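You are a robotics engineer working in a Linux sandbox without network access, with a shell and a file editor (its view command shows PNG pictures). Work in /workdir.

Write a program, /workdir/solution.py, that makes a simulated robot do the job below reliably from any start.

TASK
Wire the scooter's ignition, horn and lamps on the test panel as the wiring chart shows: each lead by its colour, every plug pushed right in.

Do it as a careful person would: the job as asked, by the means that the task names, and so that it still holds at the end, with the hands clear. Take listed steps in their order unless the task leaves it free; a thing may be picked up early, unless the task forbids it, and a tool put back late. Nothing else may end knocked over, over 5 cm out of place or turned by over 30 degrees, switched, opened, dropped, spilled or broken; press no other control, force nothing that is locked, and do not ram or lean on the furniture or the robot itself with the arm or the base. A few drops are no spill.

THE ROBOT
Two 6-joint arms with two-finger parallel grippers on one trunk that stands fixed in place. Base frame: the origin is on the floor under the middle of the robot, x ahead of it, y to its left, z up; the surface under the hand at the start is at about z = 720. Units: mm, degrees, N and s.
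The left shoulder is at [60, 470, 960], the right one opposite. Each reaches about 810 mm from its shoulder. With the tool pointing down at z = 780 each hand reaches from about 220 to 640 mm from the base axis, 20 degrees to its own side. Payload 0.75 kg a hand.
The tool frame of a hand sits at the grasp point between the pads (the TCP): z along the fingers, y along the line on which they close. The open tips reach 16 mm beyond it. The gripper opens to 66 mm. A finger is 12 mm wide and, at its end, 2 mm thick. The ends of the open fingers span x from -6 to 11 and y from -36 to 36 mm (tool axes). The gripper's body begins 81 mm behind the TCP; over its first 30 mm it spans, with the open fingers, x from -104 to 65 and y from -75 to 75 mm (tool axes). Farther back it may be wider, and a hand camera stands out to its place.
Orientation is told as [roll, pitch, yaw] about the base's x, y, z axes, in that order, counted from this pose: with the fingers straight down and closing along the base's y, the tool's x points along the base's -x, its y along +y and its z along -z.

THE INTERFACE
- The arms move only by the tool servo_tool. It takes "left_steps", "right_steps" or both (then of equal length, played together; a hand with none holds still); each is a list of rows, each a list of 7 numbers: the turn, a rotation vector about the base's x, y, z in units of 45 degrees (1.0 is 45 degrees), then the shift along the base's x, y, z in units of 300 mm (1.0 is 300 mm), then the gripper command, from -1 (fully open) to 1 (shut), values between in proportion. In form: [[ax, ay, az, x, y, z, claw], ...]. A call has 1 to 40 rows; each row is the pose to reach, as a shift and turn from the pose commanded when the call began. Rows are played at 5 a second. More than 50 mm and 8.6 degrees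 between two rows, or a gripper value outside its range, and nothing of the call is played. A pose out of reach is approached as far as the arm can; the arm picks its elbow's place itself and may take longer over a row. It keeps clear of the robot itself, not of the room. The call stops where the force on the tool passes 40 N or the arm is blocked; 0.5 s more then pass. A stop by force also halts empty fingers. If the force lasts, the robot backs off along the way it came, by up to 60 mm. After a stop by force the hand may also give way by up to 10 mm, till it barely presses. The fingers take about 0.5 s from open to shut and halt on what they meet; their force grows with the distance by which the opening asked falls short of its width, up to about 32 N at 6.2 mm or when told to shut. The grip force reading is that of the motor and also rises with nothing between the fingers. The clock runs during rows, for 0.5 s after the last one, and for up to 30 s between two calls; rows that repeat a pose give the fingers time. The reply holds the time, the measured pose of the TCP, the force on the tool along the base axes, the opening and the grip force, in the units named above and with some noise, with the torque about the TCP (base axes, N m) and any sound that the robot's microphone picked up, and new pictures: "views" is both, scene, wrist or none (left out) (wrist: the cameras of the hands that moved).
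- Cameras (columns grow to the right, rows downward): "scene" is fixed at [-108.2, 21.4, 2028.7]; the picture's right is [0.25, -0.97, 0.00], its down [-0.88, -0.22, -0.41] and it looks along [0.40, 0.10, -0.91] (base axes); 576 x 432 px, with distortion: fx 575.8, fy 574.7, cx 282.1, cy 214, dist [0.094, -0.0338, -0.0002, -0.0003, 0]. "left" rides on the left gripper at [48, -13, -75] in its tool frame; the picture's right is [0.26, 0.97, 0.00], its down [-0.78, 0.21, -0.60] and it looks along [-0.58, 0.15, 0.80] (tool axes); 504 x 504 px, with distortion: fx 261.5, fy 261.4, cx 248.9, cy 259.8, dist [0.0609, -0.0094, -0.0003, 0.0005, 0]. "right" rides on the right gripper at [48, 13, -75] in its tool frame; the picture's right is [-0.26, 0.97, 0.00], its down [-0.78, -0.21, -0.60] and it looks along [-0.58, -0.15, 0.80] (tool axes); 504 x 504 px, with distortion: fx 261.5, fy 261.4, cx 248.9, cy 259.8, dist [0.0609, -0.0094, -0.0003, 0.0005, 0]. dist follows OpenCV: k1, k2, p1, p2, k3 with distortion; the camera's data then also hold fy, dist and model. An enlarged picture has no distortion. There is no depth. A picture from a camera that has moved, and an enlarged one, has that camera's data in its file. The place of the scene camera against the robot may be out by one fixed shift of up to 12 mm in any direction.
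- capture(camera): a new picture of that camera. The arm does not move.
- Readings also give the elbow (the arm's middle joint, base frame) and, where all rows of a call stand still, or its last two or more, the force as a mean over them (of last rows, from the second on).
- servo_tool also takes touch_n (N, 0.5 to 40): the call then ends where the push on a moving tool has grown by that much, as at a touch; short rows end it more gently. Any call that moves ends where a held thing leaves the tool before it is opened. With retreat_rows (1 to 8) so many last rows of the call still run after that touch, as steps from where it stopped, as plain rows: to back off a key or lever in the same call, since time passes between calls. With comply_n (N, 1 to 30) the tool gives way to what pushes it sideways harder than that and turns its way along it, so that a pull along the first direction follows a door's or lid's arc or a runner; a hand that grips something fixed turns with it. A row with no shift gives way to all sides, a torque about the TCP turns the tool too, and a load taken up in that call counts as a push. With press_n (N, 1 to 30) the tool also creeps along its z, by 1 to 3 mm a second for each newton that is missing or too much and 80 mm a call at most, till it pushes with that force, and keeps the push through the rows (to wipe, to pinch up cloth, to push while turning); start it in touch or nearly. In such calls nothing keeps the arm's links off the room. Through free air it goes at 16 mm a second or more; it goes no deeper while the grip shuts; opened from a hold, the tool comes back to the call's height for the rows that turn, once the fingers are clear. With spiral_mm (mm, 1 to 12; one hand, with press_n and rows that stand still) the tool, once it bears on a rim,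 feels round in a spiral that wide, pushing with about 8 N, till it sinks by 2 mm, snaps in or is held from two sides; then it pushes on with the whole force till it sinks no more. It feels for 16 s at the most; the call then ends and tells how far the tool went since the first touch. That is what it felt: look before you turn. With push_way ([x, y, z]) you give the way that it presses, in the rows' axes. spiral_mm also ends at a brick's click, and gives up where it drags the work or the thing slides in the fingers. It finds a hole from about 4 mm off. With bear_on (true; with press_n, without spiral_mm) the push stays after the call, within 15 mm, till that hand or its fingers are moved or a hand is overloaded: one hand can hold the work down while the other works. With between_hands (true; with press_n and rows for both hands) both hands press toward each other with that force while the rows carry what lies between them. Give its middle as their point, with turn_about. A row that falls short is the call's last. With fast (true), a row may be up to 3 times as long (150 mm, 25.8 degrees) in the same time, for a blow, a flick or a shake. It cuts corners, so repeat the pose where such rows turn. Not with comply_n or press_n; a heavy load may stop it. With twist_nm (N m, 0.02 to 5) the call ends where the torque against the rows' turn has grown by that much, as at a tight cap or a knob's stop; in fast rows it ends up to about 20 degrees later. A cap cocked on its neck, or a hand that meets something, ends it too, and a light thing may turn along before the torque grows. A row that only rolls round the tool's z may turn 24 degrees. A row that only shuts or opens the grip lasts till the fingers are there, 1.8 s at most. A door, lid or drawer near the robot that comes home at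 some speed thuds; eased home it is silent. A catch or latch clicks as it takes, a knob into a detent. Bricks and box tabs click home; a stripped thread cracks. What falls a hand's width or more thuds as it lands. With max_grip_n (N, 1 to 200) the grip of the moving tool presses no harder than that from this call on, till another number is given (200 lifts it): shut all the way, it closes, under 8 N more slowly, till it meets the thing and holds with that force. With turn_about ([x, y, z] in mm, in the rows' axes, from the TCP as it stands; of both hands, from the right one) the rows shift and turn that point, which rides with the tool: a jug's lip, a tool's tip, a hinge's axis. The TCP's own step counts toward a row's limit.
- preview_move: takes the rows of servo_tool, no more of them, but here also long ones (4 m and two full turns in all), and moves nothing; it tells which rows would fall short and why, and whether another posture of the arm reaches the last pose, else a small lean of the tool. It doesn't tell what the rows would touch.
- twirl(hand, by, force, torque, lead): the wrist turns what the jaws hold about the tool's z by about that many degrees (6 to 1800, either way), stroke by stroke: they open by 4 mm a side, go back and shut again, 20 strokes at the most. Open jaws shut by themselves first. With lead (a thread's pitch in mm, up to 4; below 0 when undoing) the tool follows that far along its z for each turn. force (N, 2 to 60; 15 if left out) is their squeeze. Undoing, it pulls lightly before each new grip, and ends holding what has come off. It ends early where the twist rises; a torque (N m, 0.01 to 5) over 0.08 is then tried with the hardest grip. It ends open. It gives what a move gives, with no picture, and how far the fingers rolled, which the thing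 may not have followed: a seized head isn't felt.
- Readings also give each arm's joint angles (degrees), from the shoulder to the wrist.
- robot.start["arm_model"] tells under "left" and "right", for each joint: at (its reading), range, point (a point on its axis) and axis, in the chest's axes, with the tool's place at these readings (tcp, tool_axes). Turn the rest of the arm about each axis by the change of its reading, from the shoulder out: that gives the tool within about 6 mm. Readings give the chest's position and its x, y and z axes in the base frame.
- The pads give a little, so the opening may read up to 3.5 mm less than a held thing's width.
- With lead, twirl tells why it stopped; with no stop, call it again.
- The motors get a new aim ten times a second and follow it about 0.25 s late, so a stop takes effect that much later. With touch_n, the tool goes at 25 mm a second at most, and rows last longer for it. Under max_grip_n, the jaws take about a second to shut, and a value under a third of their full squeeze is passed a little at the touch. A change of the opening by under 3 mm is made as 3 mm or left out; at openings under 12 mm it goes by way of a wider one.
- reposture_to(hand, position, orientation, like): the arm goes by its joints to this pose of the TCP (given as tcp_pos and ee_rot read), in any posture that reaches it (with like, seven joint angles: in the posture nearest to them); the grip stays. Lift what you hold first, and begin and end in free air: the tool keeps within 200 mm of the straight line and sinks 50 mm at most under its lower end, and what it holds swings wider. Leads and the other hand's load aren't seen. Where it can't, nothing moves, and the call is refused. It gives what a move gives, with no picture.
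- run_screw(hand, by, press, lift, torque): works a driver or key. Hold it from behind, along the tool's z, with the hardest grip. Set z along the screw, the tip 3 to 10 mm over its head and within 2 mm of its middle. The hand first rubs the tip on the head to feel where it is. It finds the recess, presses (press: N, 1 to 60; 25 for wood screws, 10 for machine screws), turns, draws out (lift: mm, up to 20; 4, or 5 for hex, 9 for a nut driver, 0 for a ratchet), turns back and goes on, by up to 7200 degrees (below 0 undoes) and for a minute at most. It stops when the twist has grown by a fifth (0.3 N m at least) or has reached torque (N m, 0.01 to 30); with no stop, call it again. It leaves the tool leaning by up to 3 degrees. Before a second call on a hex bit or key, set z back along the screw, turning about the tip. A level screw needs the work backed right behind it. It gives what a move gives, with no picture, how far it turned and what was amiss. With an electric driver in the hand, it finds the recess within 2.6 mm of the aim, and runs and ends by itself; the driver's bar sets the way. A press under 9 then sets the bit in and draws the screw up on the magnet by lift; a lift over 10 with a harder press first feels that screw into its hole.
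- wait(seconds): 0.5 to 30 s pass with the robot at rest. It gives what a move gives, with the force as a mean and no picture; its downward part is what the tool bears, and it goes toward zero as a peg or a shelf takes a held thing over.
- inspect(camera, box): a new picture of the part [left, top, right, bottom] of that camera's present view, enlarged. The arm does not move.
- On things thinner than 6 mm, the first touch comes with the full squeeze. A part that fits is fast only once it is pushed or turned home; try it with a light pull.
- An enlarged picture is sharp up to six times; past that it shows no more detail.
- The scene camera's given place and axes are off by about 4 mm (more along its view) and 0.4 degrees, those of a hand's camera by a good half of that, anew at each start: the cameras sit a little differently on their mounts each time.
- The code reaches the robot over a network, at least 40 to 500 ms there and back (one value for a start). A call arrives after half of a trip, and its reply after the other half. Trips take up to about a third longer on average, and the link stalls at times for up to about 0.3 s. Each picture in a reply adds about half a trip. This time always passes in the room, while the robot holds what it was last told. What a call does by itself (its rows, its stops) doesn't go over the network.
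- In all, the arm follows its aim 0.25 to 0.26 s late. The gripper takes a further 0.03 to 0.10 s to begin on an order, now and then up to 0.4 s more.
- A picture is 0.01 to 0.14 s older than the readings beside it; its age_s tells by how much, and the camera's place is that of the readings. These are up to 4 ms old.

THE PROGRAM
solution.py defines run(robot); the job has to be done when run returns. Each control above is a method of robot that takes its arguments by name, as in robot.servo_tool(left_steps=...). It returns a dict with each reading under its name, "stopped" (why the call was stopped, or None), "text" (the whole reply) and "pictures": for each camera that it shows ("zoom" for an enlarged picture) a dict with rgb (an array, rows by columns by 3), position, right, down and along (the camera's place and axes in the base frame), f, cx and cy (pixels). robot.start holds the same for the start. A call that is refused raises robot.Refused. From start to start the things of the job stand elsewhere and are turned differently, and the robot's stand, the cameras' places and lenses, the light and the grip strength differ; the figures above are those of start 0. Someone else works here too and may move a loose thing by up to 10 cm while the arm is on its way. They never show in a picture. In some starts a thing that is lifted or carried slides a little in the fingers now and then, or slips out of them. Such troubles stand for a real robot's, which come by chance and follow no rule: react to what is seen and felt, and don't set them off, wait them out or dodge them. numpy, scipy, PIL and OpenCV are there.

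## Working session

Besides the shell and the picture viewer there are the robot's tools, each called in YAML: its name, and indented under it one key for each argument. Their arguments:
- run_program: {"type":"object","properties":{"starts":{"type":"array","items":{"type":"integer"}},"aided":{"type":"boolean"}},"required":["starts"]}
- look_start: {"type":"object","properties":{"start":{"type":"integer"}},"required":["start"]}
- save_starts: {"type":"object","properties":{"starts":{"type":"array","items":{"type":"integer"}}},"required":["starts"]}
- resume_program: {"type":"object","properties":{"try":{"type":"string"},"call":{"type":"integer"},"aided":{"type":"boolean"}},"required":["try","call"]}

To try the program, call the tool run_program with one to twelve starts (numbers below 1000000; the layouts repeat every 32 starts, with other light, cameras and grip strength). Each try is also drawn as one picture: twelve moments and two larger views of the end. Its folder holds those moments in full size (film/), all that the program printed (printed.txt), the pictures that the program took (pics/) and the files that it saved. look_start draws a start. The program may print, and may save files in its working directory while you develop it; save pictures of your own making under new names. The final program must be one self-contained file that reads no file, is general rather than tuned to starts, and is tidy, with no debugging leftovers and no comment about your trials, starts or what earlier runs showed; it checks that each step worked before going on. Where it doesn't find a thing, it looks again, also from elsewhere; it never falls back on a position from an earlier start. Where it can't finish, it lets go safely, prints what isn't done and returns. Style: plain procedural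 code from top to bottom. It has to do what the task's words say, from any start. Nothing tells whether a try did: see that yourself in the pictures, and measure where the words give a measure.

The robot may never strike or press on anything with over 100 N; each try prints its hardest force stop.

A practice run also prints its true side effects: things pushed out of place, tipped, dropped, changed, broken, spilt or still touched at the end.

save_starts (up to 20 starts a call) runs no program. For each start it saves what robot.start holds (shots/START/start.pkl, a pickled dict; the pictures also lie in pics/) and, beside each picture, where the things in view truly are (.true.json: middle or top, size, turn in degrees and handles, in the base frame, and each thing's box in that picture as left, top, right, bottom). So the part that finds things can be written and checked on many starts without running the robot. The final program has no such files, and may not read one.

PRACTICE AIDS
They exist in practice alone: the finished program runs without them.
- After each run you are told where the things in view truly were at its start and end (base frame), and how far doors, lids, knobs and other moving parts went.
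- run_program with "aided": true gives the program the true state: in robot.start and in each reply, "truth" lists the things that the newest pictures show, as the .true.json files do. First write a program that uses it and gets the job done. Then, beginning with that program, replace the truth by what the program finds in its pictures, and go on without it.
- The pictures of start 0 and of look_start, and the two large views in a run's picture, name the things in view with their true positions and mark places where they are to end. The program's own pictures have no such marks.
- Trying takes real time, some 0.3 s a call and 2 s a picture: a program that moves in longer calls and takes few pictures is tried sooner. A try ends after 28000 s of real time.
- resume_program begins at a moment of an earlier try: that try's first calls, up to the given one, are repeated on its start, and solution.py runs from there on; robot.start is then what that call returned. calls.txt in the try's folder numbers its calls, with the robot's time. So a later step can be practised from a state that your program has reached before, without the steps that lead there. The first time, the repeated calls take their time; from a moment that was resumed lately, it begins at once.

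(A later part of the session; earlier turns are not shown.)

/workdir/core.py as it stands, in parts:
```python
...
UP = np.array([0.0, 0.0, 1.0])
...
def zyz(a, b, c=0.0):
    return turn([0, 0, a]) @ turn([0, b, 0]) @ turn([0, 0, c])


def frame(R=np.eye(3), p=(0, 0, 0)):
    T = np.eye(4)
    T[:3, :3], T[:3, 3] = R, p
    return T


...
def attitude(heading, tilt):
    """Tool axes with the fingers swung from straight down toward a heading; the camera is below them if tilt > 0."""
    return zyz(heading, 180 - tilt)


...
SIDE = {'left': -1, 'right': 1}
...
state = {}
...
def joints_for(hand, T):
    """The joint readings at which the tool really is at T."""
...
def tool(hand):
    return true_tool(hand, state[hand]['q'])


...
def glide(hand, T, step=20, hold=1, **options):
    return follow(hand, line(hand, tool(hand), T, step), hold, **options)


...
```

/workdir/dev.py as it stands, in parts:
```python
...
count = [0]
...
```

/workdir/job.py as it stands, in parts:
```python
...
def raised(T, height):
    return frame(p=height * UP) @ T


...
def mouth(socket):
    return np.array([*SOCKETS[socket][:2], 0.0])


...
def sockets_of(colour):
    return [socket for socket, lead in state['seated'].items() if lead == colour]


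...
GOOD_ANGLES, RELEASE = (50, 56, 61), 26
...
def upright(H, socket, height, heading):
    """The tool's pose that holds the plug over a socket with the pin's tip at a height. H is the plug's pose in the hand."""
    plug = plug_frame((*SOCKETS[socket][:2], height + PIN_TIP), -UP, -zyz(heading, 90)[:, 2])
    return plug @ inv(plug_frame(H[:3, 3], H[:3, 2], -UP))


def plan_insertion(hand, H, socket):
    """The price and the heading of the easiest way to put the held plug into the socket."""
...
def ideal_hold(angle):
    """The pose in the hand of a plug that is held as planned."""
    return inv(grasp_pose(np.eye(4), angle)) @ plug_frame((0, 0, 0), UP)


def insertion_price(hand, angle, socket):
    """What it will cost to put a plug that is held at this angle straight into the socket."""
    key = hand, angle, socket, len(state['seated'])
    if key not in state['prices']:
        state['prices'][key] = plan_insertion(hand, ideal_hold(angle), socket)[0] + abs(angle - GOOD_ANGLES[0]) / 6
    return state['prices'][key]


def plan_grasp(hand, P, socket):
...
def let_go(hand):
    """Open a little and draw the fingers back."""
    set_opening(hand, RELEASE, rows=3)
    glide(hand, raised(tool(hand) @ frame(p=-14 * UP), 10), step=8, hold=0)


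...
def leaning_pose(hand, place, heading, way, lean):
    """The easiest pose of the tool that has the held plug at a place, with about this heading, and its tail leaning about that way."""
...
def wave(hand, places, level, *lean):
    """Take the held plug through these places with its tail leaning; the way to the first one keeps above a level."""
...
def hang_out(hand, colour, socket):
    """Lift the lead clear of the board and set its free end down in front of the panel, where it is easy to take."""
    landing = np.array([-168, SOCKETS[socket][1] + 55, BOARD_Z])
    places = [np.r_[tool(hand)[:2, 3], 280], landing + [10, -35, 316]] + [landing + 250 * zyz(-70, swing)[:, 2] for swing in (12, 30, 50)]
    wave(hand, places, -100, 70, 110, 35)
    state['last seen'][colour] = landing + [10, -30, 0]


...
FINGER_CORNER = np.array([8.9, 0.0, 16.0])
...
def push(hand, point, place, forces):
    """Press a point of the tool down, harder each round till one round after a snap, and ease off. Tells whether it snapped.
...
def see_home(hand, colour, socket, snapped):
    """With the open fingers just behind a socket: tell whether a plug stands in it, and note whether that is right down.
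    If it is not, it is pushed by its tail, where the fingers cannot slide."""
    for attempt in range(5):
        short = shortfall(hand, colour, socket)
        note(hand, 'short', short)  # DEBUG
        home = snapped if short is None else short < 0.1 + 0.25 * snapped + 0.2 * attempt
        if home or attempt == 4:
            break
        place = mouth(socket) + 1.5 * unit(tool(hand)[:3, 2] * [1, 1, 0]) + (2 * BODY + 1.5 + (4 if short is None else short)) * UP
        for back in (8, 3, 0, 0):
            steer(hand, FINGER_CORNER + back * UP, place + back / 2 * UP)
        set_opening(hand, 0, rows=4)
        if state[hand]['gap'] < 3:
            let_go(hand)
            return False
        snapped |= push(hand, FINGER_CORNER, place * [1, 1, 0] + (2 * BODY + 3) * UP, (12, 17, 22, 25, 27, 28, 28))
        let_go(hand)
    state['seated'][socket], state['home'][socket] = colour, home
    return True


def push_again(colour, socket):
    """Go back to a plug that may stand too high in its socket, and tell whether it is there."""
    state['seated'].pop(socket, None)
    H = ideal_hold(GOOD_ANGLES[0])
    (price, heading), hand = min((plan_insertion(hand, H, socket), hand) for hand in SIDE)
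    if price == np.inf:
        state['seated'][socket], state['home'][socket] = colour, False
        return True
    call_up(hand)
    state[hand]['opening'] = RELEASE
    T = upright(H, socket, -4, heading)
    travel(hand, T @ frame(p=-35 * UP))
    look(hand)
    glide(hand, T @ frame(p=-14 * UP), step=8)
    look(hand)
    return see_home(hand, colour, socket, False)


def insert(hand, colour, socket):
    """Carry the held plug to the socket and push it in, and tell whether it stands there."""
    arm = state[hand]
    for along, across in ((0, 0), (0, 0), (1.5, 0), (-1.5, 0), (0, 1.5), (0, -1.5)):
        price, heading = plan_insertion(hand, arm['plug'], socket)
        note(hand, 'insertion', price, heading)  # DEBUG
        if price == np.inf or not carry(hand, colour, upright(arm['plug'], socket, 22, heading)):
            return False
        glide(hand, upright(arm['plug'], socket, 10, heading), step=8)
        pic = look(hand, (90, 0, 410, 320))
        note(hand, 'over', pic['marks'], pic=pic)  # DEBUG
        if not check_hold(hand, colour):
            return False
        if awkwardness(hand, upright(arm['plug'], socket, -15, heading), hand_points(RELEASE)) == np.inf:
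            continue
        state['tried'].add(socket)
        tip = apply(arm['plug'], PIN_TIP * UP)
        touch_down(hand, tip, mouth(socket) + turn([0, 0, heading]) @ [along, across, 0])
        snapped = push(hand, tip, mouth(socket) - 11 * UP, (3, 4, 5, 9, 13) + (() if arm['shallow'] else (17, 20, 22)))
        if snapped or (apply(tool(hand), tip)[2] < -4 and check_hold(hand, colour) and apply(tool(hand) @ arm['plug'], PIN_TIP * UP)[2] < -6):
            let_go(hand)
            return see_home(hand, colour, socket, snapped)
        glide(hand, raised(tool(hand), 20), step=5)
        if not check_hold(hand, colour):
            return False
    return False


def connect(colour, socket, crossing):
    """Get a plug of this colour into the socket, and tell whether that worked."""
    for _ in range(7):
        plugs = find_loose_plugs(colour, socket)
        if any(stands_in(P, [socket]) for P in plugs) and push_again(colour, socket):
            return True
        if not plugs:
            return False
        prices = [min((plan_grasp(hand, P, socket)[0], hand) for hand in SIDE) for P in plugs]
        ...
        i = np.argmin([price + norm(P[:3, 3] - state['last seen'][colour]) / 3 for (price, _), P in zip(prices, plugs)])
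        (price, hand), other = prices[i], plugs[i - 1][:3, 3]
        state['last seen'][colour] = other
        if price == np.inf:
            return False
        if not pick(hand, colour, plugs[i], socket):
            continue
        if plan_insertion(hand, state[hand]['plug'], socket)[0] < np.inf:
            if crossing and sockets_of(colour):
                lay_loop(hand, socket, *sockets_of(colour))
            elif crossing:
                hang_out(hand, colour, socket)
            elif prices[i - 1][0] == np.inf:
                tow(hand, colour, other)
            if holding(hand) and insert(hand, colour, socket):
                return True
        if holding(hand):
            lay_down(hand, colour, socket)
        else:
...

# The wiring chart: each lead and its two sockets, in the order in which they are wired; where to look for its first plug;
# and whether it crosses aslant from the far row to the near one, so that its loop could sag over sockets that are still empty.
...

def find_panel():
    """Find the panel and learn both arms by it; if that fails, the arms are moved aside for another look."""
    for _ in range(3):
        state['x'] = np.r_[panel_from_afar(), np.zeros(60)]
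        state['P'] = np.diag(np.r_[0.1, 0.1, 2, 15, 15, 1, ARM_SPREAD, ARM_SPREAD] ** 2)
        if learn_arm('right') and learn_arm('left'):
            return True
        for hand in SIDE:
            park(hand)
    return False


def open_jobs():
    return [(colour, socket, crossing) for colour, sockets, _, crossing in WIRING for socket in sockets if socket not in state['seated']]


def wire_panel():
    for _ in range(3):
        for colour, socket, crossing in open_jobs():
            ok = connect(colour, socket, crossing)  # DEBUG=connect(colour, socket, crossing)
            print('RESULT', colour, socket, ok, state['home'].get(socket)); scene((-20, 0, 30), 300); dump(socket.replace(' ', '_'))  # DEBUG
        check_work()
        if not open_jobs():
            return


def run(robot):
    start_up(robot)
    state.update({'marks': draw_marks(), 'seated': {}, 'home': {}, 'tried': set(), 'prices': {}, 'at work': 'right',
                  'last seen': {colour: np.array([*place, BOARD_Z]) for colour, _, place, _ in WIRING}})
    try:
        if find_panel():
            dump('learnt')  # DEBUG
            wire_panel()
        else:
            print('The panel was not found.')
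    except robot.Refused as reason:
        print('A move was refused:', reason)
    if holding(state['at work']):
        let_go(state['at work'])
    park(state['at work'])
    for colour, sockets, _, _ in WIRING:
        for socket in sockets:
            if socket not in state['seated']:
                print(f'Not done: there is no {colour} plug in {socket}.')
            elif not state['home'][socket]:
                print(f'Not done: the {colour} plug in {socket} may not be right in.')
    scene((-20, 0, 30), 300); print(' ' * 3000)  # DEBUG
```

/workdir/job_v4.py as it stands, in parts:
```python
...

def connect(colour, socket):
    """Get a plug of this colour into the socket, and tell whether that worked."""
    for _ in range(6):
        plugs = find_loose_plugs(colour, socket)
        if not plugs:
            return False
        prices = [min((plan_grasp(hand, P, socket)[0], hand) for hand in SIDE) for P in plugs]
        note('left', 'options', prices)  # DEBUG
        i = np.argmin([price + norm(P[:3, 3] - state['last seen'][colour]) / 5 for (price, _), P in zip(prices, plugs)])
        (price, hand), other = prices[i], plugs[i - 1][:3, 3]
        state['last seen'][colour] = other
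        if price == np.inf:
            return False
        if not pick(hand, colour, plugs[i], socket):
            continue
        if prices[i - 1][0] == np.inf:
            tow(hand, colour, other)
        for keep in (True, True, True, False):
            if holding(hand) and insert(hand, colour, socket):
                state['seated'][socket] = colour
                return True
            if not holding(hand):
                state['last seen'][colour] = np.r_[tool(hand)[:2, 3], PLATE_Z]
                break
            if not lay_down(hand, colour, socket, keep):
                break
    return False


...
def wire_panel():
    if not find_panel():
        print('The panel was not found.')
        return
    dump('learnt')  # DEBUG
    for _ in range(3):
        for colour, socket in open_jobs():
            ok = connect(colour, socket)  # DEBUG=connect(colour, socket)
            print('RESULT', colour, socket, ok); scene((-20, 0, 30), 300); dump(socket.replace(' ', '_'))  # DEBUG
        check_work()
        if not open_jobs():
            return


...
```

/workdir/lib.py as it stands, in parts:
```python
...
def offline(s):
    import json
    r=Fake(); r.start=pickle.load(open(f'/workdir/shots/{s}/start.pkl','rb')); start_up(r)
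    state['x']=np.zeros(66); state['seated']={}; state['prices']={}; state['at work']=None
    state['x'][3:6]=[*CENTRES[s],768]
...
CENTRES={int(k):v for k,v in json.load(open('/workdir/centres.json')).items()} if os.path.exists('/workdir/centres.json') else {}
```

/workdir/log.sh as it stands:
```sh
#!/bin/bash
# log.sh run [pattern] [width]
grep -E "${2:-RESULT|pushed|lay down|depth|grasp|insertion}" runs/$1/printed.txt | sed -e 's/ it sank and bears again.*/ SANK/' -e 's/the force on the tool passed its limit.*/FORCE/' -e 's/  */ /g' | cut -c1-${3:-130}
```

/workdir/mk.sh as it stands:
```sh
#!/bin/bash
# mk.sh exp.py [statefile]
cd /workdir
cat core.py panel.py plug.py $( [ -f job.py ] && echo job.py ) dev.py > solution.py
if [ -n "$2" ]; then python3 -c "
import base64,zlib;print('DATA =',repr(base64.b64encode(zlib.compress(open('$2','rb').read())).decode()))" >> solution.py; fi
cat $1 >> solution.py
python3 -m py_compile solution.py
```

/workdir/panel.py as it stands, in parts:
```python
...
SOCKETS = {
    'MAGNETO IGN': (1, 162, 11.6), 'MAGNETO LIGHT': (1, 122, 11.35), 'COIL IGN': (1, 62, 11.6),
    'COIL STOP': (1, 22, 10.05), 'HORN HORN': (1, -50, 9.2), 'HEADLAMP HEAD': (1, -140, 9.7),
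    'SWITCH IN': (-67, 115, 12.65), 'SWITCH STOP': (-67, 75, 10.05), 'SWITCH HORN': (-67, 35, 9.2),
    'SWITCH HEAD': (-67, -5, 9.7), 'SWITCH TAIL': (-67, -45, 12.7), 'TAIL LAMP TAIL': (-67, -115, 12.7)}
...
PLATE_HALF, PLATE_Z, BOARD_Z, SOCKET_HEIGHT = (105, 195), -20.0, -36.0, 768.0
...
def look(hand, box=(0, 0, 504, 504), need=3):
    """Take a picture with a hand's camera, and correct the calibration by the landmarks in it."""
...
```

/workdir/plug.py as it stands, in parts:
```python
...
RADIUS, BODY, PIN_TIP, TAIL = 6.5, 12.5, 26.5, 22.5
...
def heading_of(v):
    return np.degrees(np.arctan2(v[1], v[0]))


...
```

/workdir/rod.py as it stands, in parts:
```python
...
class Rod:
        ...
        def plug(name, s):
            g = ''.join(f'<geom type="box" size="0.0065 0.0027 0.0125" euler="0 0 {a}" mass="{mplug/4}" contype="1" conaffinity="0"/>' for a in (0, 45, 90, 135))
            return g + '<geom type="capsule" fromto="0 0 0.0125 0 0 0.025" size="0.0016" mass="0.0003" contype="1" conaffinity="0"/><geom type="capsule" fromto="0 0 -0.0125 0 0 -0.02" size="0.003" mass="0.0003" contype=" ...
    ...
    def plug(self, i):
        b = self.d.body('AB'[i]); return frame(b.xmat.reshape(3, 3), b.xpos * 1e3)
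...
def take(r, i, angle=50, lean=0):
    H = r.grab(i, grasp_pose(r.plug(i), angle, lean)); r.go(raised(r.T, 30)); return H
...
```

```bash
cd /workdir && ./log.sh 028_start45 "insertion|enter|pushed|short|RESULT|STOP " 330 | sed -n '/SWITCH STOP/,$p' | head -30;  for r in 027_start5 027_start30 028_start33 028_start35 028_start38 028_start49 028_start55; do echo $r; ./log.sh $r "insertion|pushed|short|RESULT" 300 | awk '/RESULT.*(SWITCH STOP|COIL STOP)/{buf=""} {buf=buf"\n"$0} /RESULT.*HORN HORN/{print buf}' | grep -v RESULT; done
```

```text
RESULT white SWITCH STOP True
dumped SWITCH_STOP at 378.9
 401.2 l insertion 0.69 15 | -116 210 22 q -26 30 101 6 56 13 g 12.5
 421.1 l enter [-1.2 1.4 1.1] [-0.1 0.5 2.4] [-0.0 -0.4 -1.1] [-0.1 -0.5 -2.2] | -15 18 37 q -54 53 76 83 58 -117 g 12.5
 432.9 l pushed A 3 [-0.2 -1.0 -5.8] 5 4 [0.0 -1.0 -8.9] 6 9 [-0.2 -0.6 -10.9] 10 13 [-1.7 -0.5 -15.0] 9 * 17 [-0.8 -0.4 -15.1] 13 * | -15 18 24 q -54 55 75 83 58 -118 g 12.0
 436.9 l short -0.59 | -25 12 42 q -56 53 76 82 59 -117 g 26.0
RESULT white COIL STOP True
dumped COIL_STOP at 436.9
 467.6 r insertion 2.37 25 | 105 -262 9 q 18 63 51 52 44 70 g 12.2
 484.3 r enter [-1.1 -0.7 1.4] [0.2 -0.1 2.6] [0.3 -0.2 -1.3] [0.8 0.2 -1.8] | -10 -55 35 q 52 60 56 -46 28 63 g 12.2
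 500.0 r STOP [-1.2 -2.2 2.6] stopped in row 4 (right hand): FORCE
 500.0 r pushed B 3 [0.2 -1.3 -4.8] 5 4 [-0.3 -1.1 -7.3] 6 9 [-0.6 -1.0 -9.1] 12 13 [-0.9 -1.1 -10.2] 13 17 [-1.4 -1.3 -10.7] 16 20 [-3.5 -0.9 -15.3] 19 22 [-5.6 5.0 -18.9] 3 | -18 -55 17 q 53 61 57 -51 27 69 g 0.0
 536.3 l insertion 0.98 -10 | -8 -47 26 q -51 53 69 63 37 -88 g 12.5
 538.3 l STOP [4.2 -3.9 -0.2] stopped in row 5 (left hand): FORCE
 540.9 l STOP [4.5 -3.6 1.0] stopped in row 2 (left hand): FORCE
 543.4 l STOP [-1.5 2.5 0.0] stopped in row 5 (left hand): the held thing left the tool; the commanded pose is now the measured o | -26 -37 26 q -52 51 70 51 41 -63 g 0.0
 577.4 l insertion 0.96 -10 | -8 -47 28 q -51 51 72 64 33 -86 g 12.5
 581.0 l STOP [4.0 -2.4 -3.7] stopped in row 4 (left hand): FORCE
 584.3 l STOP [0.5 -3.1 0.2] stopped in row 3 (left hand): FORCE
 618.1 l insertion 0.98 -10 | -8 -48 29 q -52 54 67 62 40 -88 g 12.5
 622.0 l STOP [1.5 -2.9 -1.7] stopped in row 6 (left hand): the arm was blocked; the commanded pose is now the measured one | -9 -50 29 q -51 53 66 51 39 -73 g 12.5
 625.0 l STOP [3.5 -3.2 -2.8] stopped in row 4 (left hand): FORCE
 626.9 l STOP [0.0 -0.5 3.5] stopped in row 1 (left hand): the force on the tool changed by as much as was asked; the commanded p | -8 -49 29 q -50 53 66 50 38 -71 g 12.5
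 674.8 l insertion 1.96 -10 | -12 -47 25 q -52 52 72 71 37 -93 g 12.5
 677.0 l STOP [2.0 -2.2 -3.5] stopped in row 6 (left hand): the arm was blocked; the commanded pose is now the measured one | -12 -48 26 q -51 52 69 58 37 -77 g 12.5
 680.4 l STOP [-0.30 0.80 0.00] stopped in row 4 (left hand): the held thing left the tool; the commanded pose is now the measured o | -7 -46 74 q -51 47 71 57 37 -76 g 0.0
 708.0 l insertion 0.95 -15 | -8 -48 29 q -51 52 70 61 36 -84 g 12.8
 710.1 l STOP [0.4 -0.5 -3.3] stopped in row 5 (left hand): FORCE
 714.5 l STOP [3.6 -2.7 -1.8] stopped in row 1 (left hand): FORCE
RESULT green HORN HORN False
027_start5

 440.7 r insertion 0.22 25 | 111 -261 11 q 26 43 90 68 35 61 g 12.5
 467.9 r pushed 4 [-0.2 0.6 -8.3] 9 9 [0.1 0.8 -8.7] 16 13 [0.1 0.7 -9.4] 14 17 [-1.6 -0.4 -13.9] 17 * 20 [-1.2 -0.5 -14.8] 18 * | -9 -54 21 q 67 52 75 -66 35 95 g 12.8
 471.5 r short -0.05 | -16 -57 40 q 68 48 77 -64 35 94 g 25.8
027_start30

 602.3 r insertion 2.76 25 | 108 -260 13 q 20 60 56 51 40 69 g 12.4
 631.5 r pushed 4 [3.9 1.0 -4.2] 9 9 [-0.5 -0.8 -11.2] 13 13 [-0.8 -1.0 -11.6] 16 17 [-1.3 -1.3 -13.5] 16 20 [-1.6 -2.1 -16.1] 18 * 22 [-1.2 -1.6 -17.1] 20 * | -10 -56 19 q 54 63 51 -49 30 67 g 12.6
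 635.3 r short -0.21 | -21 -56 36 q 55 60 54 -49 31 68 g 25.6
028_start33

 472.0 r insertion 5.94 40 | -147 -77 73 q 49 52 59 41 52 90 g 12.7
 477.5 r insertion 6.03 45 | -7 -59 58 q 53 63 43 -17 25 22 g 12.7
 507.3 r pushed C 3 [-1.6 0.9 -4.6] 5 4 [-0.9 1.0 -6.0] 7 5 [-0.2 1.0 -8.1] 6 9 [-0.2 1.2 -8.2] 8 13 [-1.5 1.5 -8.2] 12 17 [-1.1 1.2 -8.7] 18 20 [-1.8 1.5 -11.1] 21 22 [-8.8 1.5 -20.2] 2 | -13 -64 17 q 51 64 52 -8 11 7 g 0.0
 548.5 l insertion 0.45 0 | -11 -47 29 q -46 45 86 71 29 -97 g 12.7
 568.2 l pushed C 3 [-0.0 0.6 -8.3] 0 9 [-5.5 4.3 -19.5] 4 | -7 -44 18 q -46 49 75 50 40 -83 g 0.0
 609.9 l insertion inf 0 | 45 -59 47 q -31 55 54 -20 47 36 g 12.3
 628.6 l insertion inf -130 | -151 150 8 q -44 38 102 36 69 35 g 12.9
 665.0 l insertion 0.60 -5 | -146 145 12 q -35 32 102 17 61 37 g 12.7
 699.4 l pushed C 3 [0.3 -0.2 -4.9] 6 4 [0.2 -0.0 -7.6] 6 9 [-0.2 0.2 -9.1] 12 13 [-0.1 0.4 -10.1] 15 17 [-0.1 0.3 -11.5] 16 20 [-0.6 0.4 -12.9] 17 * 22 [-0.6 0.4 -14.0] 18 * | -11 -49 20 q -50 50 90 106 42 -136 g 12.7
 702.9 l short 0.08 | -23 -49 35 q -51 47 92 104 42 -135 g 25.7
028_start35

 487.0 r insertion 0.03 25 | 109 -261 8 q 21 43 92 61 42 63 g 12.4
 519.5 r pushed A 3 [0.2 -0.3 -4.3] 6 4 [0.0 -0.2 -7.0] 6 9 [0.4 -0.5 -8.7] 12 13 [0.2 -0.4 -9.3] 16 17 [-0.3 -0.4 -10.0] 20 20 [-1.0 -0.4 -11.9] 18 22 [-0.9 -0.3 -14.3] 20 * | -8 -54 20 q 67 47 89 -93 36 122 g 12.8
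 523.7 r short -0.51 | -18 -55 40 q 68 44 91 -91 37 120 g 25.7
028_start38

 449.9 r insertion 3.43 40 | 109 -262 9 q 30 56 64 46 42 80 g 12.6
 481.0 r pushed C 3 [0.7 0.4 -5.2] 6 4 [0.5 0.1 -8.3] 7 9 [0.2 0.5 -9.9] 14 13 [0.0 0.3 -10.3] 13 17 [-0.4 0.0 -12.4] 15 20 [-1.2 0.2 -14.6] 17 * 22 [-2.3 0.5 -17.7] 21 * | -8 -58 20 q 62 62 54 -49 22 55 g 12.6
 484.5 r short -0.16 | -16 -63 37 q 63 58 59 -51 22 57 g 25.6
028_start49

 498.3 r insertion 0.33 15 | 111 -264 11 q 13 54 67 52 52 70 g 12.2
 526.9 r pushed B 3 [0.6 -0.5 -4.4] 6 4 [0.3 -0.9 -7.8] 8 9 [0.4 -0.5 -9.1] 13 13 [-0.5 -0.1 -10.2] 15 17 [-0.9 0.1 -10.8] 19 20 [-1.2 0.2 -11.9] 22 22 [-2.0 0.2 -13.8] 22 | -10 -53 23 q 57 49 79 -71 32 98 g 12.8
 532.1 r short 3.87 | -20 -51 44 q 58 46 81 -69 32 96 g 25.7
 554.2 r pushed B 12 [0.9 -1.0 29.9] 13 17 [0.4 -1.0 29.7] 19 22 [-0.1 -1.1 29.7] 24 25 [-0.1 -0.9 29.6] 28 27 [-0.0 -0.9 29.2] 29 28 [-0.1 -0.9 29.1] 30 28 [-0.0 -0.9 29.2] 30 | -4 -52 46 q 57 48 80 -76 33 103 g 6.1
 558.4 r short 3.43 | -13 -54 66 q 58 44 83 -75 33 101 g 26.1
 573.7 r pushed B 12 [1.5 -0.8 29.9] 13 17 [1.1 -1.1 29.4] 19 22 [-0.1 -1.4 26.2] 21 * 25 [-0.0 -1.4 25.8] 24 * | -4 -52 42 q 57 48 80 -77 34 103 g 6.1
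 577.5 r short -0.22 | -12 -51 62 q 58 46 81 -76 35 102 g 26.1
028_start55

 463.4 r insertion 1.08 30 | 111 -264 7 q 29 45 87 62 34 75 g 12.8
 487.8 r pushed B 3 [-0.3 0.1 -7.2] 5 9 [0.2 0.1 -11.0] 12 13 [-1.0 0.5 -13.5] 12 * 17 [-0.7 0.4 -14.6] 17 * | -7 -55 21 q 69 56 67 -62 32 92 g 12.8
 491.4 r short -0.20 | -16 -57 40 q 70 52 70 -62 32 92 g 25.7
```

```bash
cd /workdir && cp job.py job_v7.py && python3 - <<'E'
s=open('job.py').read()
def rep(a,b):
    global s
    assert s.count(a)==1,(a,s.count(a)); s=s.replace(a,b)
old=s[s.index("# The wiring chart: each lead"):s.index("def find_panel():")]
s=s.replace(old,"\n" if False else "")
s='''

# ---------------------------------------------------------------- the wiring chart

# Each lead and its two sockets, in the order in which they are wired, and where to begin the search for its first plug.
WIRING = [('red', ('MAGNETO IGN', 'COIL IGN'), (60, 255)),
          ('yellow', ('MAGNETO LIGHT', 'SWITCH IN'), (20, 255)),
          ('white', ('COIL STOP', 'SWITCH STOP'), (-70, 255)),
          ('green', ('HORN HORN', 'SWITCH HORN'), (60, -255)),
          ('blue', ('HEADLAMP HEAD', 'SWITCH HEAD'), (-25, -255)),
          ('purple', ('TAIL LAMP TAIL', 'SWITCH TAIL'), (-70, -255))]

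# These leads cross aslant from the far row to these sockets of the near one, so their loops could sag over sockets that are still empty.
CROSSING = {'white': 'SWITCH STOP', 'green': 'SWITCH HORN', 'blue': 'SWITCH HEAD'}
'''+s
rep('''    """What it will cost to put a plug that is held at this angle straight into the socket."""
    key = hand, angle, socket, len(state['seated'])
    if key not in state['prices']:
        state['prices'][key] = plan_insertion(hand, ideal_hold(angle), socket)[0] + abs(angle - GOOD_ANGLES[0]) / 6
    return state['prices'][key]
''','''    """What it will cost to put a plug that is held at this angle straight into the socket.
    The right arm is too far away to lean the last plug of a crossing lead well."""
    key = hand, angle, socket, len(state['seated'])
    if key not in state['prices']:
        state['prices'][key] = plan_insertion(hand, ideal_hold(angle), socket)[0] + abs(angle - GOOD_ANGLES[0]) / 6
    return state['prices'][key] + 9 * (hand == 'right' and socket in CROSSING.values())
''')
rep('''    """Lift the lead clear of the board and set its free end down in front of the panel, where it is easy to take."""
    landing = np.array([-168, SOCKETS[socket][1] + 55, BOARD_Z])
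    places = [np.r_[tool(hand)[:2, 3], 280], landing + [10, -35, 316]] + [landing + 250 * zyz(-70, swing)[:, 2] for swing in (12, 30, 50)]
    wave(hand, places, -100, 70, 110, 35)
    state['last seen'][colour] = landing + [10, -30, 0]
''','''    """Lift the lead clear of the board and set its free end down in front of the panel, where the left hand can take it well."""
    y = SOCKETS[socket][1]
    landing = np.array([-140, np.clip(min(100 - state['x'][4], 20), y + 20, y + 110), BOARD_Z])
    arc = np.array([(-28, 5, 316), (-20, -9, 245), (5, -77, 216), (27, -140, 161)])
    wave(hand, [np.r_[tool(hand)[:2, 3], 280], *(landing + arc)], -100, 70, 110, 35)
    state['last seen'][colour] = landing
''')
rep('''        snapped |= push(hand, FINGER_CORNER, place * [1, 1, 0] + (2 * BODY + 3) * UP, (12, 17, 22, 25, 27, 28, 28))
        let_go(hand)
''','''        snapped |= push(hand, FINGER_CORNER, place * [1, 1, 0] + (2 * BODY + 3) * UP, (12, 17, 22, 25, 27, 28, 28))
        let_go(hand)
        look(hand)
''')
rep('''    """Go back to a plug that may stand too high in its socket, and tell whether it is there."""''',
'''    """Go with the better placed hand to a plug that may stand too high in its socket, and tell whether it is there."""''')
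rep('''        snapped = push(hand, tip, mouth(socket) - 11 * UP, (3, 4, 5, 9, 13) + (() if arm['shallow'] else (17, 20, 22)))
''','''        awkward = price > 2
        snapped = push(hand, tip, mouth(socket) - 11 * UP, (3, 4, 5, 9, 13) + (() if arm['shallow'] or awkward else (17, 20, 22)))
''')
rep('''            return see_home(hand, colour, socket, snapped)
        glide(hand, raised(tool(hand), 20), step=5)''','''            return push_again(colour, socket) if awkward and not snapped else see_home(hand, colour, socket, snapped)
        glide(hand, raised(tool(hand), 20), step=5)''')
rep("def connect(colour, socket, crossing):","def connect(colour, socket):")
rep("            if crossing and sockets_of(colour):","            if colour in CROSSING and sockets_of(colour):")
rep("            elif crossing:","            elif colour in CROSSING:")
rep("    return [(colour, socket, crossing) for colour, sockets, _, crossing in WIRING for","    return [(colour, socket) for colour, sockets, _ in WIRING for")
rep("for colour, socket, crossing in open_jobs():","for colour, socket in open_jobs():")
rep("ok = connect(colour, socket, crossing)  # DEBUG=connect(colour, socket, crossing)","ok = connect(colour, socket)  # DEBUG=connect(colour, socket)")
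rep("for colour, _, place, _ in WIRING}","for colour, _, place in WIRING}")
rep("    for colour, sockets, _, _ in WIRING:","    for colour, sockets, _ in WIRING:")
open('job.py','w').write(s)
E
grep -n "def look" -A32 panel.py; cat dev.py; cat t23.py
```

```text
168:def look(hand, box=(0, 0, 504, 504), need=3):
169-    """Take a picture with a hand's camera, and correct the calibration by the landmarks in it."""
170-    pic = dict(state['robot'].inspect(camera=hand, box=[int(b) for b in box])['pictures']['zoom'], hand=hand)
171-    arm = state[hand]
172-    q = arm['q'] = inverse(hand, camera_frame(pic) @ inv(arm['mount']))
173-    rest = np.arange(len(state['x']))[arm_part(hand)][REST]
174-    fade = np.ones(len(state['x']))
175-    fade[rest] = min(nearness(hand, q), 0.98)
176-    state['x'], state['P'] = state['x'] * fade, state['P'] * np.outer(fade, fade)
177-    state['P'][rest, rest] += (1 - fade[rest] ** 2) * ARM_SPREAD[REST] ** 2
178-    state['P'][:6, :6] += np.diag([0, 0, 0.02, 0.15, 0.15, 0]) ** 2
179-    arm['seen_at'] = q
180-
181-    def camera(x):
182-        return true_tool(hand, q, x) @ tool_camera(hand, x)
183-
184-    pic['T'] = camera(state['x'])
185-    A = jacobian(lambda x: twist(inv(pic['T']) @ camera(x)), state['x'], [0.01] * len(state['x']))
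186-    spread = A @ state['P'] @ A.T
187-    doubt = np.sqrt(np.trace(spread[:3, :3])) * np.radians(1) * (pic['T'][2, 3] + 100) + np.sqrt(np.trace(spread[3:, 3:]))
188-    reach = float(np.clip(2 * doubt + 3, 6, 70))
189-    T, weight, pic['marks'] = locate(pic, spread * 4, reach)
190-    if pic['marks'] >= (need if reach < 15 else 6 if reach < 35 else 10):
191-        calibrate(hand, lambda x: weight[0] @ twist(inv(T) @ camera(x)) - weight[1])
192-        pic['T'] = camera(state['x'])
193-    else:
194-        pic['marks'] = 0
195-    return pic
196-
197-
198-def panel_from_afar():
199-    """The rough place of the blue-grey panel in the scene camera's picture, in the base frame."""
200-    pic = state['robot'].inspect(camera='scene', box=[0, 0, 576, 432])['pictures']['zoom']


import pickle
np.set_printoptions(precision=2, suppress=True, linewidth=250)
count = [0]
def slim():
    return {k: v for k, v in state.items() if k not in ('robot', 'marks', 'reply')}
def fmt(v):
    if isinstance(v, (float, np.floating)): return '%.2f' % v
    if isinstance(v, (tuple, list)): return '(' + ', '.join(fmt(a) for a in v) + ')'
    if isinstance(v, np.ndarray): return '[' + ' '.join(('%.2f' if np.abs(v).max() < 1.01 else '%.1f') % a for a in v.ravel()) + ']'
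    return str(v)
def note(hand, what, *values, pic=None, plug=None):
    r = state['reply']; name = ''
    if pic is not None:
        count[0] += 1; name = 'p%03d' % count[0]
        small = dict(pic); small['png'] = cv2.imencode('.png', small.pop('rgb'))[1].tobytes()
        pickle.dump(dict(pic=small, state=slim(), plug=plug, what=what), open(name + '.pkl', 'wb'))
    print('%6.1f' % r['clock'], hand[0], what, name, *[fmt(v) for v in values], '|', *tool(hand)[:3, 3].round().astype(int), 'q', *state[hand]['q'].round().astype(int), 'g', state[hand]['gap'])
def dump(name='state'):
    pickle.dump(slim(), open(name + '.pkl', 'wb')); print('dumped', name, 'at', state['reply']['clock'])
def restore(robot, data):
    import base64, zlib
    state.update(pickle.loads(zlib.decompress(base64.b64decode(data)))); state['robot'] = robot; state.setdefault('snaps', 0); state.setdefault('drawn', dict.fromkeys(SOCKETS, 0)); state.setdefault('home', {s: True for s in state['seated']}); state['prices'] = {}; state['marks'] = draw_marks(); take_readings(robot.start)
def scene(centre, half=200):
    pic = state['robot'].inspect(camera='scene', box=[0, 0, 576, 432])['pictures']['zoom'] if 'scenecam' not in state else state['scenecam']
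    pic = state['scenecam'] = {k: v for k, v in pic.items() if k != 'rgb'}
    c = apply(nudge(state['x'][:6]), centre)
    u, v = pixels(pic, c, camera_frame(pic)); w = min(half * pic['f'] / norm(c - pic['position']), 288)
    u = np.clip(u, w, 576 - w); v = np.clip(v, .75 * w, 432 - .75 * w)
    note('left', 'scene', pic=state['robot'].inspect(camera='scene', box=[int(u - w), int(v - .75 * w), int(u + w), int(v + .75 * w)])['pictures']['zoom'])
exec(open('/workdir/lib.py').read())
pic=load('027_start5','p006'); print({k:v for k,v in state['right'].items()})
import ast,builtins
src=open('solution.py').read(); tree=ast.parse(src)
g={n.id for n in ast.walk(tree) if isinstance(n,ast.Name) and isinstance(n.ctx,ast.Store)}|{n.name for n in ast.walk(tree) if isinstance(n,ast.FunctionDef)}|{n.arg for n in ast.walk(tree) if isinstance(n,ast.arg)}|set(dir(builtins))
print({n.id for n in ast.walk(tree) if isinstance(n,ast.Name)}-g)
```

```bash
cd /workdir && python3 - <<'E'
s=open('job.py').read()
def rep(a,b):
    global s
    assert s.count(a)==1,(a,s.count(a)); s=s.replace(a,b)
rep('''def push_again(colour, socket):
''','''def best_way_to(socket):
    """The price, the heading and the hand of the easiest way to a plug that stands in the socket."""
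    return min((*plan_insertion(hand, ideal_hold(GOOD_ANGLES[0]), socket), hand) for hand in SIDE)


def push_again(colour, socket):
''')
rep('''    H = ideal_hold(GOOD_ANGLES[0])
    (price, heading), hand = min((plan_insertion(hand, H, socket), hand) for hand in SIDE)
''','''    price, heading, hand = best_way_to(socket)
''')
rep("    T = upright(H, socket, -4, heading)\n","    T = upright(ideal_hold(GOOD_ANGLES[0]), socket, -4, heading)\n")
rep('''        awkward = price > 2
        snapped = push(hand, tip, mouth(socket) - 11 * UP, (3, 4, 5, 9, 13) + (() if arm['shallow'] or awkward else (17, 20, 22)))
''','''        firm = not arm['shallow'] and price < 2
        snapped = push(hand, tip, mouth(socket) - 11 * UP, (3, 4, 5, 9, 13) + (17, 20, 22) * firm)
''')
rep('''            return push_again(colour, socket) if awkward and not snapped else see_home(hand, colour, socket, snapped)
''','''            if not snapped and best_way_to(socket)[0] < price - 1.5:
                return push_again(colour, socket)
            return see_home(hand, colour, socket, snapped)
''')
rep("firm = not arm['shallow'] and price < 2","firm = not arm['shallow'] and bool(price < 2)")
open('job.py','w').write(s)
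E
cat > t37.py <<'E'
exec(open('/workdir/lib.py').read())
def note(*a,**k): pass
for s in (0,1,3,5,6,13,17,23,25,30):
    offline(s); state['seated']={k:'red' for k in ('MAGNETO IGN','COIL IGN','MAGNETO LIGHT','SWITCH IN')}; state['last seen']={}
    out=''
    for hand,a,b,start in (('left','COIL STOP','SWITCH STOP',(-70,263,10)),('right','HORN HORN','SWITCH HORN',(62,-263,10)),('right','HEADLAMP HEAD','SWITCH HEAD',(-27,-263,10))):
        state[hand]['plug']=H=ideal_hold(53)
        state[hand]['q']=joints_for(hand,frame(attitude(-90*np.sign(start[1]),40),start))
        def wave(hand,places,level,*lean):
            global out
            for p in places:
                T=leaning_pose(hand,p,*lean)
                out+='-- ' if T is None else '%d/%d '%(heading_of(-(T@H)[:3,2]),np.degrees(np.arccos(-(T@H)[2,2])))
        hang_out(hand,'x',a); out+=' y=%d l%.1f r%.1f|'%(state['last seen']['x'][1],plan_insertion('left',H,a)[0],plan_insertion('right',H,a)[0])
        state['seated'][a]=state['seated'][b]='x'
    print(s,CENTRES[s],out,flush=True)
E
python3 t37.py
```

```text
0 [399.0, 127.0] 110/35 90/35 90/35 90/35 90/35  y=42 l0.0 r2.6|110/35 110/35 110/35 110/35 110/35  y=-27 l0.1 r0.3|110/35 110/35 110/35 110/35 110/35  y=-30 l0.6 r0.1|
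1 [541.0, 147.0] 110/35 110/35 110/35 110/35 110/35  y=42 l0.1 rinf|110/35 130/20 130/35 110/35 110/35  y=-30 l0.5 r6.5|110/35 130/35 110/35 110/35 110/35  y=-47 l1.5 r1.3|
3 [396.0, 81.0] 110/35 90/35 90/35 90/35 90/35  y=42 l0.0 r0.8|110/35 110/35 110/35 110/35 110/35  y=19 l0.4 r0.0|110/35 110/35 110/35 110/35 110/35  y=-30 l0.9 r0.1|
5 [385.0, 132.0] 110/35 90/35 90/35 90/35 90/35  y=42 l0.1 r2.5|110/35 110/35 110/35 110/35 110/35  y=-30 l0.1 r0.4|110/35 110/35 110/35 110/35 110/35  y=-32 l0.9 r0.1|
6 [444.0, 183.0] 110/35 110/35 90/35 90/35 90/35  y=42 l0.0 rinf|110/35 130/20 130/35 110/35 110/35  y=-30 l0.0 r3.1|110/35 130/35 110/35 110/35 110/35  y=-83 l0.4 r0.3|
13 [541.0, 97.0] 110/35 110/35 110/35 110/35 110/35  y=42 l0.5 rinf|110/35 130/35 110/35 110/35 110/35  y=3 l0.8 r2.4|110/35 130/35 110/35 110/35 110/35  y=-30 l3.1 r0.5|
17 [489.0, 47.0] 110/35 110/35 90/35 110/35 110/35  y=42 l0.7 r1.5|110/35 110/35 110/35 110/35 110/35  y=20 l0.9 r0.3|110/35 110/35 110/35 110/35 110/35  y=-30 l3.5 r0.3|
23 [386.0, 163.0] 110/35 90/35 90/35 90/35 90/35  y=42 l0.0 r4.6|110/35 130/35 110/35 110/35 110/35  y=-30 l0.0 r0.9|110/35 110/35 110/35 110/35 110/35  y=-63 l0.9 r0.0|
25 [433.0, 66.0] 110/35 110/35 90/35 90/35 110/35  y=42 l0.1 r1.0|110/35 110/35 110/35 110/35 110/35  y=20 l0.5 r0.1|110/35 110/35 110/35 110/35 110/35  y=-30 l1.4 r0.2|
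30 [546.0, 104.0] 110/35 110/35 110/35 110/35 110/35  y=42 l0.5 rinf|110/35 130/35 110/35 110/35 110/35  y=-4 l0.8 r2.9|110/35 130/35 110/35 110/35 110/35  y=-30 l2.9 r0.7|
```

```bash
cd /workdir && ./mk.sh empty.py && python3 t23.py | tail -1
```

```text
{'cv2', 'pickle', 'reason', 'Rotation', 'np', 'gaussian_filter1d', 'zlib', 'base64'}
```

run_program:
  starts: [81,67,65,77,87,57]

```text
start 81: the program ran to its end; ended at 1202 s after 588 calls; force stops 0; side effects: none; picture: runs/035_start81/film.png
truly, at the start (base frame, mm): red lead middle [575.0, 381.0, 735.0]; red plug middle [552.0, 298.0, 739.0], turned 0.0 degrees; red plug middle [600.0, 298.0, 739.0], turned 0.0 degrees; yellow lead middle [486.0, 381.0, 735.0]; yellow plug middle [462.0, 297.0, 739.0], turned 0.0 degrees; yellow plug middle [510.0, 297.0, 739.0], turned 0.0 degrees; white lead middle [395.0, 381.0, 735.0]; white plug middle [372.0, 297.0, 739.0], turned 0.0 degrees; white plug middle [420.0, 297.0, 739.0], turned 0.0 degrees; green lead middle [578.0, -287.0, 735.0]; green plug middle [553.0, -203.0, 739.0], turned 0.0 degrees; green plug middle [601.0, -203.0, 739.0], turned 0.0 degrees; blue lead middle [488.0, -287.0, 735.0]; blue plug middle [463.0, -204.0, 739.0], turned 0.0 degrees; blue plug middle [511.0, -204.0, 739.0], turned 0.0 degrees; purple lead middle [397.0, -288.0, 735.0]
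truly, at the end (base frame, mm): red lead middle [533.0, 167.0, 830.0]; red plug middle [490.0, 209.0, 779.0], turned -162.0 degrees; red plug middle [491.0, 109.0, 779.0], turned -130.0 degrees; yellow lead middle [469.0, 191.0, 850.0]; yellow plug middle [422.0, 162.0, 779.0], turned -179.0 degrees; yellow plug middle [490.0, 169.0, 779.0], turned -162.0 degrees; white lead middle [486.0, 118.0, 807.0]; white plug middle [423.0, 122.0, 779.0], turned 107.0 degrees; white plug middle [491.0, 69.0, 779.0], turned -162.0 degrees; green lead middle [458.0, 16.0, 793.0]; green plug middle [491.0, -3.0, 779.0], turned 10.0 degrees; green plug middle [423.0, 82.0, 779.0], turned -170.0 degrees; blue lead middle [486.0, -21.0, 797.0]; blue plug middle [491.0, -93.0, 779.0], turned 18.0 degrees; blue plug middle [423.0, 42.0, 779.0], turned -99.0 degrees; purple lead middle [457.0, -17.0, 825.0]

start 67: the program ran to its end; ended at 1209 s after 726 calls; force stops 0; side effects: none; picture: runs/035_start67/film.png
truly, at the start (base frame, mm): red lead middle [483.0, 416.0, 735.0]; red plug middle [459.0, 332.0, 739.0], turned 0.0 degrees; red plug middle [507.0, 332.0, 739.0], turned 0.0 degrees; yellow lead middle [394.0, 416.0, 735.0]; yellow plug middle [369.0, 333.0, 739.0], turned 0.0 degrees; yellow plug middle [417.0, 332.0, 739.0], turned 0.0 degrees; white lead middle [303.0, 417.0, 735.0]; white plug middle [279.0, 333.0, 739.0], turned 0.0 degrees; white plug middle [327.0, 333.0, 739.0], turned 0.0 degrees; green lead middle [479.0, -253.0, 735.0]; green plug middle [455.0, -169.0, 739.0], turned 0.0 degrees; green plug middle [503.0, -169.0, 739.0], turned 0.0 degrees; blue lead middle [389.0, -252.0, 735.0]; blue plug middle [365.0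, -168.0, 739.0], turned 0.0 degrees; blue plug middle [413.0, -169.0, 739.0], turned 0.0 degrees; purple lead middle [298.0, -252.0, 735.0]
truly, at the end (base frame, mm): red lead middle [434.0, 204.0, 836.0]; red plug middle [395.0, 243.0, 779.0], turned -162.0 degrees; red plug middle [395.0, 143.0, 779.0], turned -121.0 degrees; yellow lead middle [373.0, 224.0, 853.0]; yellow plug middle [327.0, 196.0, 779.0], turned -150.0 degrees; yellow plug middle [395.0, 203.0, 779.0], turned -164.0 degrees; white lead middle [380.0, 153.0, 801.0]; white plug middle [327.0, 156.0, 779.0], turned 86.0 degrees; white plug middle [394.0, 103.0, 779.0], turned -150.0 degrees; green lead middle [394.0, 77.0, 797.0]; green plug middle [394.0, 31.0, 779.0], turned 17.0 degrees; green plug middle [327.0, 116.0, 779.0], turned -127.0 degrees; blue lead middle [382.0, 14.0, 799.0]; blue plug middle [393.0, -59.0, 779.0], turned 22.0 degrees; blue plug middle [326.0, 76.0, 779.0], turned -68.0 degrees; purple lead middle [359.0, 6.0, 794.0]

start 65: the program ran to its end; ended at 1845 s after 1118 calls; force stops 0; side effects: none; picture: runs/035_start65/film.png
truly, at the start (base frame, mm): red lead middle [627.0, 482.0, 735.0]; red plug middle [604.0, 398.0, 739.0], turned 1.0 degrees; red plug middle [652.0, 399.0, 739.0], turned 1.0 degrees; yellow lead middle [537.0, 481.0, 735.0]; yellow plug middle [514.0, 397.0, 739.0], turned 1.0 degrees; yellow plug middle [562.0, 397.0, 739.0], turned 1.0 degrees; white lead middle [446.0, 480.0, 735.0]; white plug middle [424.0, 396.0, 739.0], turned 1.0 degrees; white plug middle [472.0, 396.0, 739.0], turned 1.0 degrees; green lead middle [635.0, -186.0, 735.0]; green plug middle [610.0, -103.0, 739.0], turned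 1.0 degrees; green plug middle [658.0, -102.0, 739.0], turned 1.0 degrees; blue lead middle [545.0, -188.0, 735.0]; blue plug middle [520.0, -104.0, 739.0], turned 1.0 degrees; blue plug middle [568.0, -104.0, 739.0], turned 1.0 degrees; purple lead middle [455.0, -189.0, 735.0]
truly, at the end (base frame, mm): red lead middle [581.0, 270.0, 837.0]; red plug middle [541.0, 309.0, 779.0], turned -170.0 degrees; red plug middle [543.0, 209.0, 779.0], turned -130.0 degrees; yellow lead middle [520.0, 293.0, 850.0]; yellow plug middle [474.0, 261.0, 779.0], turned -168.0 degrees; yellow plug middle [542.0, 269.0, 779.0], turned -157.0 degrees; white lead middle [521.0, 214.0, 792.0]; white plug middle [475.0, 221.0, 779.0], turned 80.0 degrees; white plug middle [543.0, 169.0, 779.0], turned -150.0 degrees; green lead middle [514.0, 119.0, 785.0]; green plug middle [544.0, 97.0, 779.0], turned 31.0 degrees; green plug middle [475.0, 181.0, 779.0], turned -137.0 degrees; blue lead middle [529.0, 70.0, 795.0]; blue plug middle [546.0, 7.0, 779.0], turned 20.0 degrees; blue plug middle [476.0, 141.0, 779.0], turned -156.0 degrees; purple lead middle [481.0, -31.0, 778.0]

start 77: the program ran to its end; ended at 1014 s after 596 calls; force stops 0; side effects: none; picture: runs/035_start77/film.png
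truly, at the start (base frame, mm): red lead middle [626.0, 432.0, 735.0]; red plug middle [604.0, 348.0, 739.0], turned 1.0 degrees; red plug middle [652.0, 349.0, 739.0], turned 1.0 degrees; yellow lead middle [536.0, 431.0, 735.0]; yellow plug middle [514.0, 347.0, 739.0], turned 1.0 degrees; yellow plug middle [562.0, 348.0, 739.0], turned 1.0 degrees; white lead middle [446.0, 429.0, 735.0]; white plug middle [424.0, 345.0, 739.0], turned 1.0 degrees; white plug middle [472.0, 346.0, 739.0], turned 1.0 degrees; green lead middle [636.0, -236.0, 735.0]; green plug middle [610.0, -153.0, 739.0], turned 1.0 degrees; green plug middle [658.0, -152.0, 739.0], turned 1.0 degrees; blue lead middle [546.0, -237.0, 735.0]; blue plug middle [520.0, -154.0, 739.0], turned 1.0 degrees; blue plug middle [568.0, -153.0, 739.0], turned 1.0 degrees; purple lead middle [455.0, -239.0, 735.0]
truly, at the end (base frame, mm): red lead middle [579.0, 221.0, 839.0]; red plug middle [542.0, 259.0, 779.0], turned -160.0 degrees; red plug middle [543.0, 159.0, 779.0], turned -127.0 degrees; yellow lead middle [521.0, 240.0, 851.0]; yellow plug middle [475.0, 211.0, 779.0], turned -177.0 degrees; yellow plug middle [542.0, 219.0, 779.0], turned -161.0 degrees; white lead middle [521.0, 141.0, 800.0]; white plug middle [475.0, 171.0, 779.0], turned 70.0 degrees; white plug middle [544.0, 119.0, 779.0], turned -156.0 degrees; green lead middle [512.0, 67.0, 792.0]; green plug middle [545.0, 47.0, 779.0], turned 13.0 degrees; green plug middle [476.0, 131.0, 779.0], turned -173.0 degrees; blue lead middle [532.0, 20.0, 798.0]; blue plug middle [546.0, -43.0, 779.0], turned 19.0 degrees; blue plug middle [476.0, 91.0, 779.0], turned -149.0 degrees; purple lead middle [510.0, 36.0, 821.0]

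start 87: the program ran to its end; ended at 985 s after 598 calls; force stops 1, the hardest at 40 N; side effects: none; picture: runs/035_start87/film.png
truly, at the start (base frame, mm): red lead middle [473.0, 497.0, 735.0]; red plug middle [449.0, 414.0, 739.0], turned 0.0 degrees; red plug middle [497.0, 414.0, 739.0], turned 0.0 degrees; yellow lead middle [383.0, 497.0, 735.0]; yellow plug middle [359.0, 413.0, 739.0], turned 0.0 degrees; yellow plug middle [407.0, 414.0, 739.0], turned 0.0 degrees; white lead middle [292.0, 497.0, 735.0]; white plug middle [269.0, 413.0, 739.0], turned 0.0 degrees; white plug middle [317.0, 413.0, 739.0], turned 0.0 degrees; green lead middle [474.0, -171.0, 735.0]; green plug middle [449.0, -87.0, 739.0], turned 0.0 degrees; green plug middle [497.0, -87.0, 739.0], turned 0.0 degrees; blue lead middle [383.0, -171.0, 735.0]; blue plug middle [359.0, -88.0, 739.0], turned 0.0 degrees; blue plug middle [407.0, -87.0, 739.0], turned 0.0 degrees; purple lead middle [293.0, -171.0, 735.0]
truly, at the end (base frame, mm): red lead middle [424.0, 287.0, 839.0]; red plug middle [387.0, 325.0, 779.0], turned -153.0 degrees; red plug middle [388.0, 225.0, 780.0], turned -118.0 degrees; yellow lead middle [364.0, 307.0, 853.0]; yellow plug middle [320.0, 278.0, 779.0], turned -135.0 degrees; yellow plug middle [387.0, 285.0, 779.0], turned -149.0 degrees; white lead middle [360.0, 226.0, 794.0]; white plug middle [320.0, 238.0, 779.0], turned 87.0 degrees; white plug middle [388.0, 185.0, 779.0], turned -151.0 degrees; green lead middle [358.0, 138.0, 790.0]; green plug middle [388.0, 113.0, 779.0], turned 33.0 degrees; green plug middle [320.0, 198.0, 779.0], turned -128.0 degrees; blue lead middle [385.0, 97.0, 802.0]; blue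 plug middle [388.0, 23.0, 779.0], turned 31.0 degrees; blue plug middle [320.0, 158.0, 779.0], turned -110.0 degrees; purple lead middle [352.0, 90.0, 799.0]

start 57: the program ran to its end; ended at 1431 s after 731 calls; force stops 0; side effects: none; picture: runs/035_start57/film.png
truly, at the start (base frame, mm): red lead middle [520.0, 401.0, 735.0]; red plug middle [496.0, 317.0, 739.0], turned 0.0 degrees; red plug middle [544.0, 318.0, 739.0], turned 0.0 degrees; yellow lead middle [430.0, 401.0, 735.0]; yellow plug middle [406.0, 317.0, 739.0], turned 0.0 degrees; yellow plug middle [454.0, 317.0, 739.0], turned 0.0 degrees; white lead middle [339.0, 400.0, 735.0]; white plug middle [316.0, 316.0, 739.0], turned 0.0 degrees; white plug middle [364.0, 317.0, 739.0], turned 0.0 degrees; green lead middle [523.0, -267.0, 735.0]; green plug middle [498.0, -184.0, 739.0], turned 0.0 degrees; green plug middle [546.0, -183.0, 739.0], turned 0.0 degrees; blue lead middle [433.0, -268.0, 735.0]; blue plug middle [408.0, -184.0, 739.0], turned 0.0 degrees; blue plug middle [456.0, -184.0, 739.0], turned 0.0 degrees; purple lead middle [342.0, -268.0, 735.0]
truly, at the end (base frame, mm): red lead middle [472.0, 189.0, 837.0]; red plug middle [433.0, 227.0, 779.0], turned -165.0 degrees; red plug middle [434.0, 127.0, 779.0], turned -120.0 degrees; yellow lead middle [411.0, 210.0, 851.0]; yellow plug middle [365.0, 180.0, 779.0], turned -166.0 degrees; yellow plug middle [433.0, 187.0, 779.0], turned -158.0 degrees; white lead middle [412.0, 129.0, 802.0]; white plug middle [365.0, 140.0, 779.0], turned 58.0 degrees; white plug middle [434.0, 87.0, 779.0], turned -150.0 degrees; green lead middle [404.0, 37.0, 790.0]; green plug middle [434.0, 15.0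, 779.0], turned 27.0 degrees; green plug middle [366.0, 100.0, 779.0], turned -155.0 degrees; blue lead middle [425.0, -7.0, 798.0]; blue plug middle [434.0, -75.0, 779.0], turned 23.0 degrees; blue plug middle [366.0, 60.0, 779.0], turned -98.0 degrees; purple lead middle [372.0, 24.0, 814.0]
```

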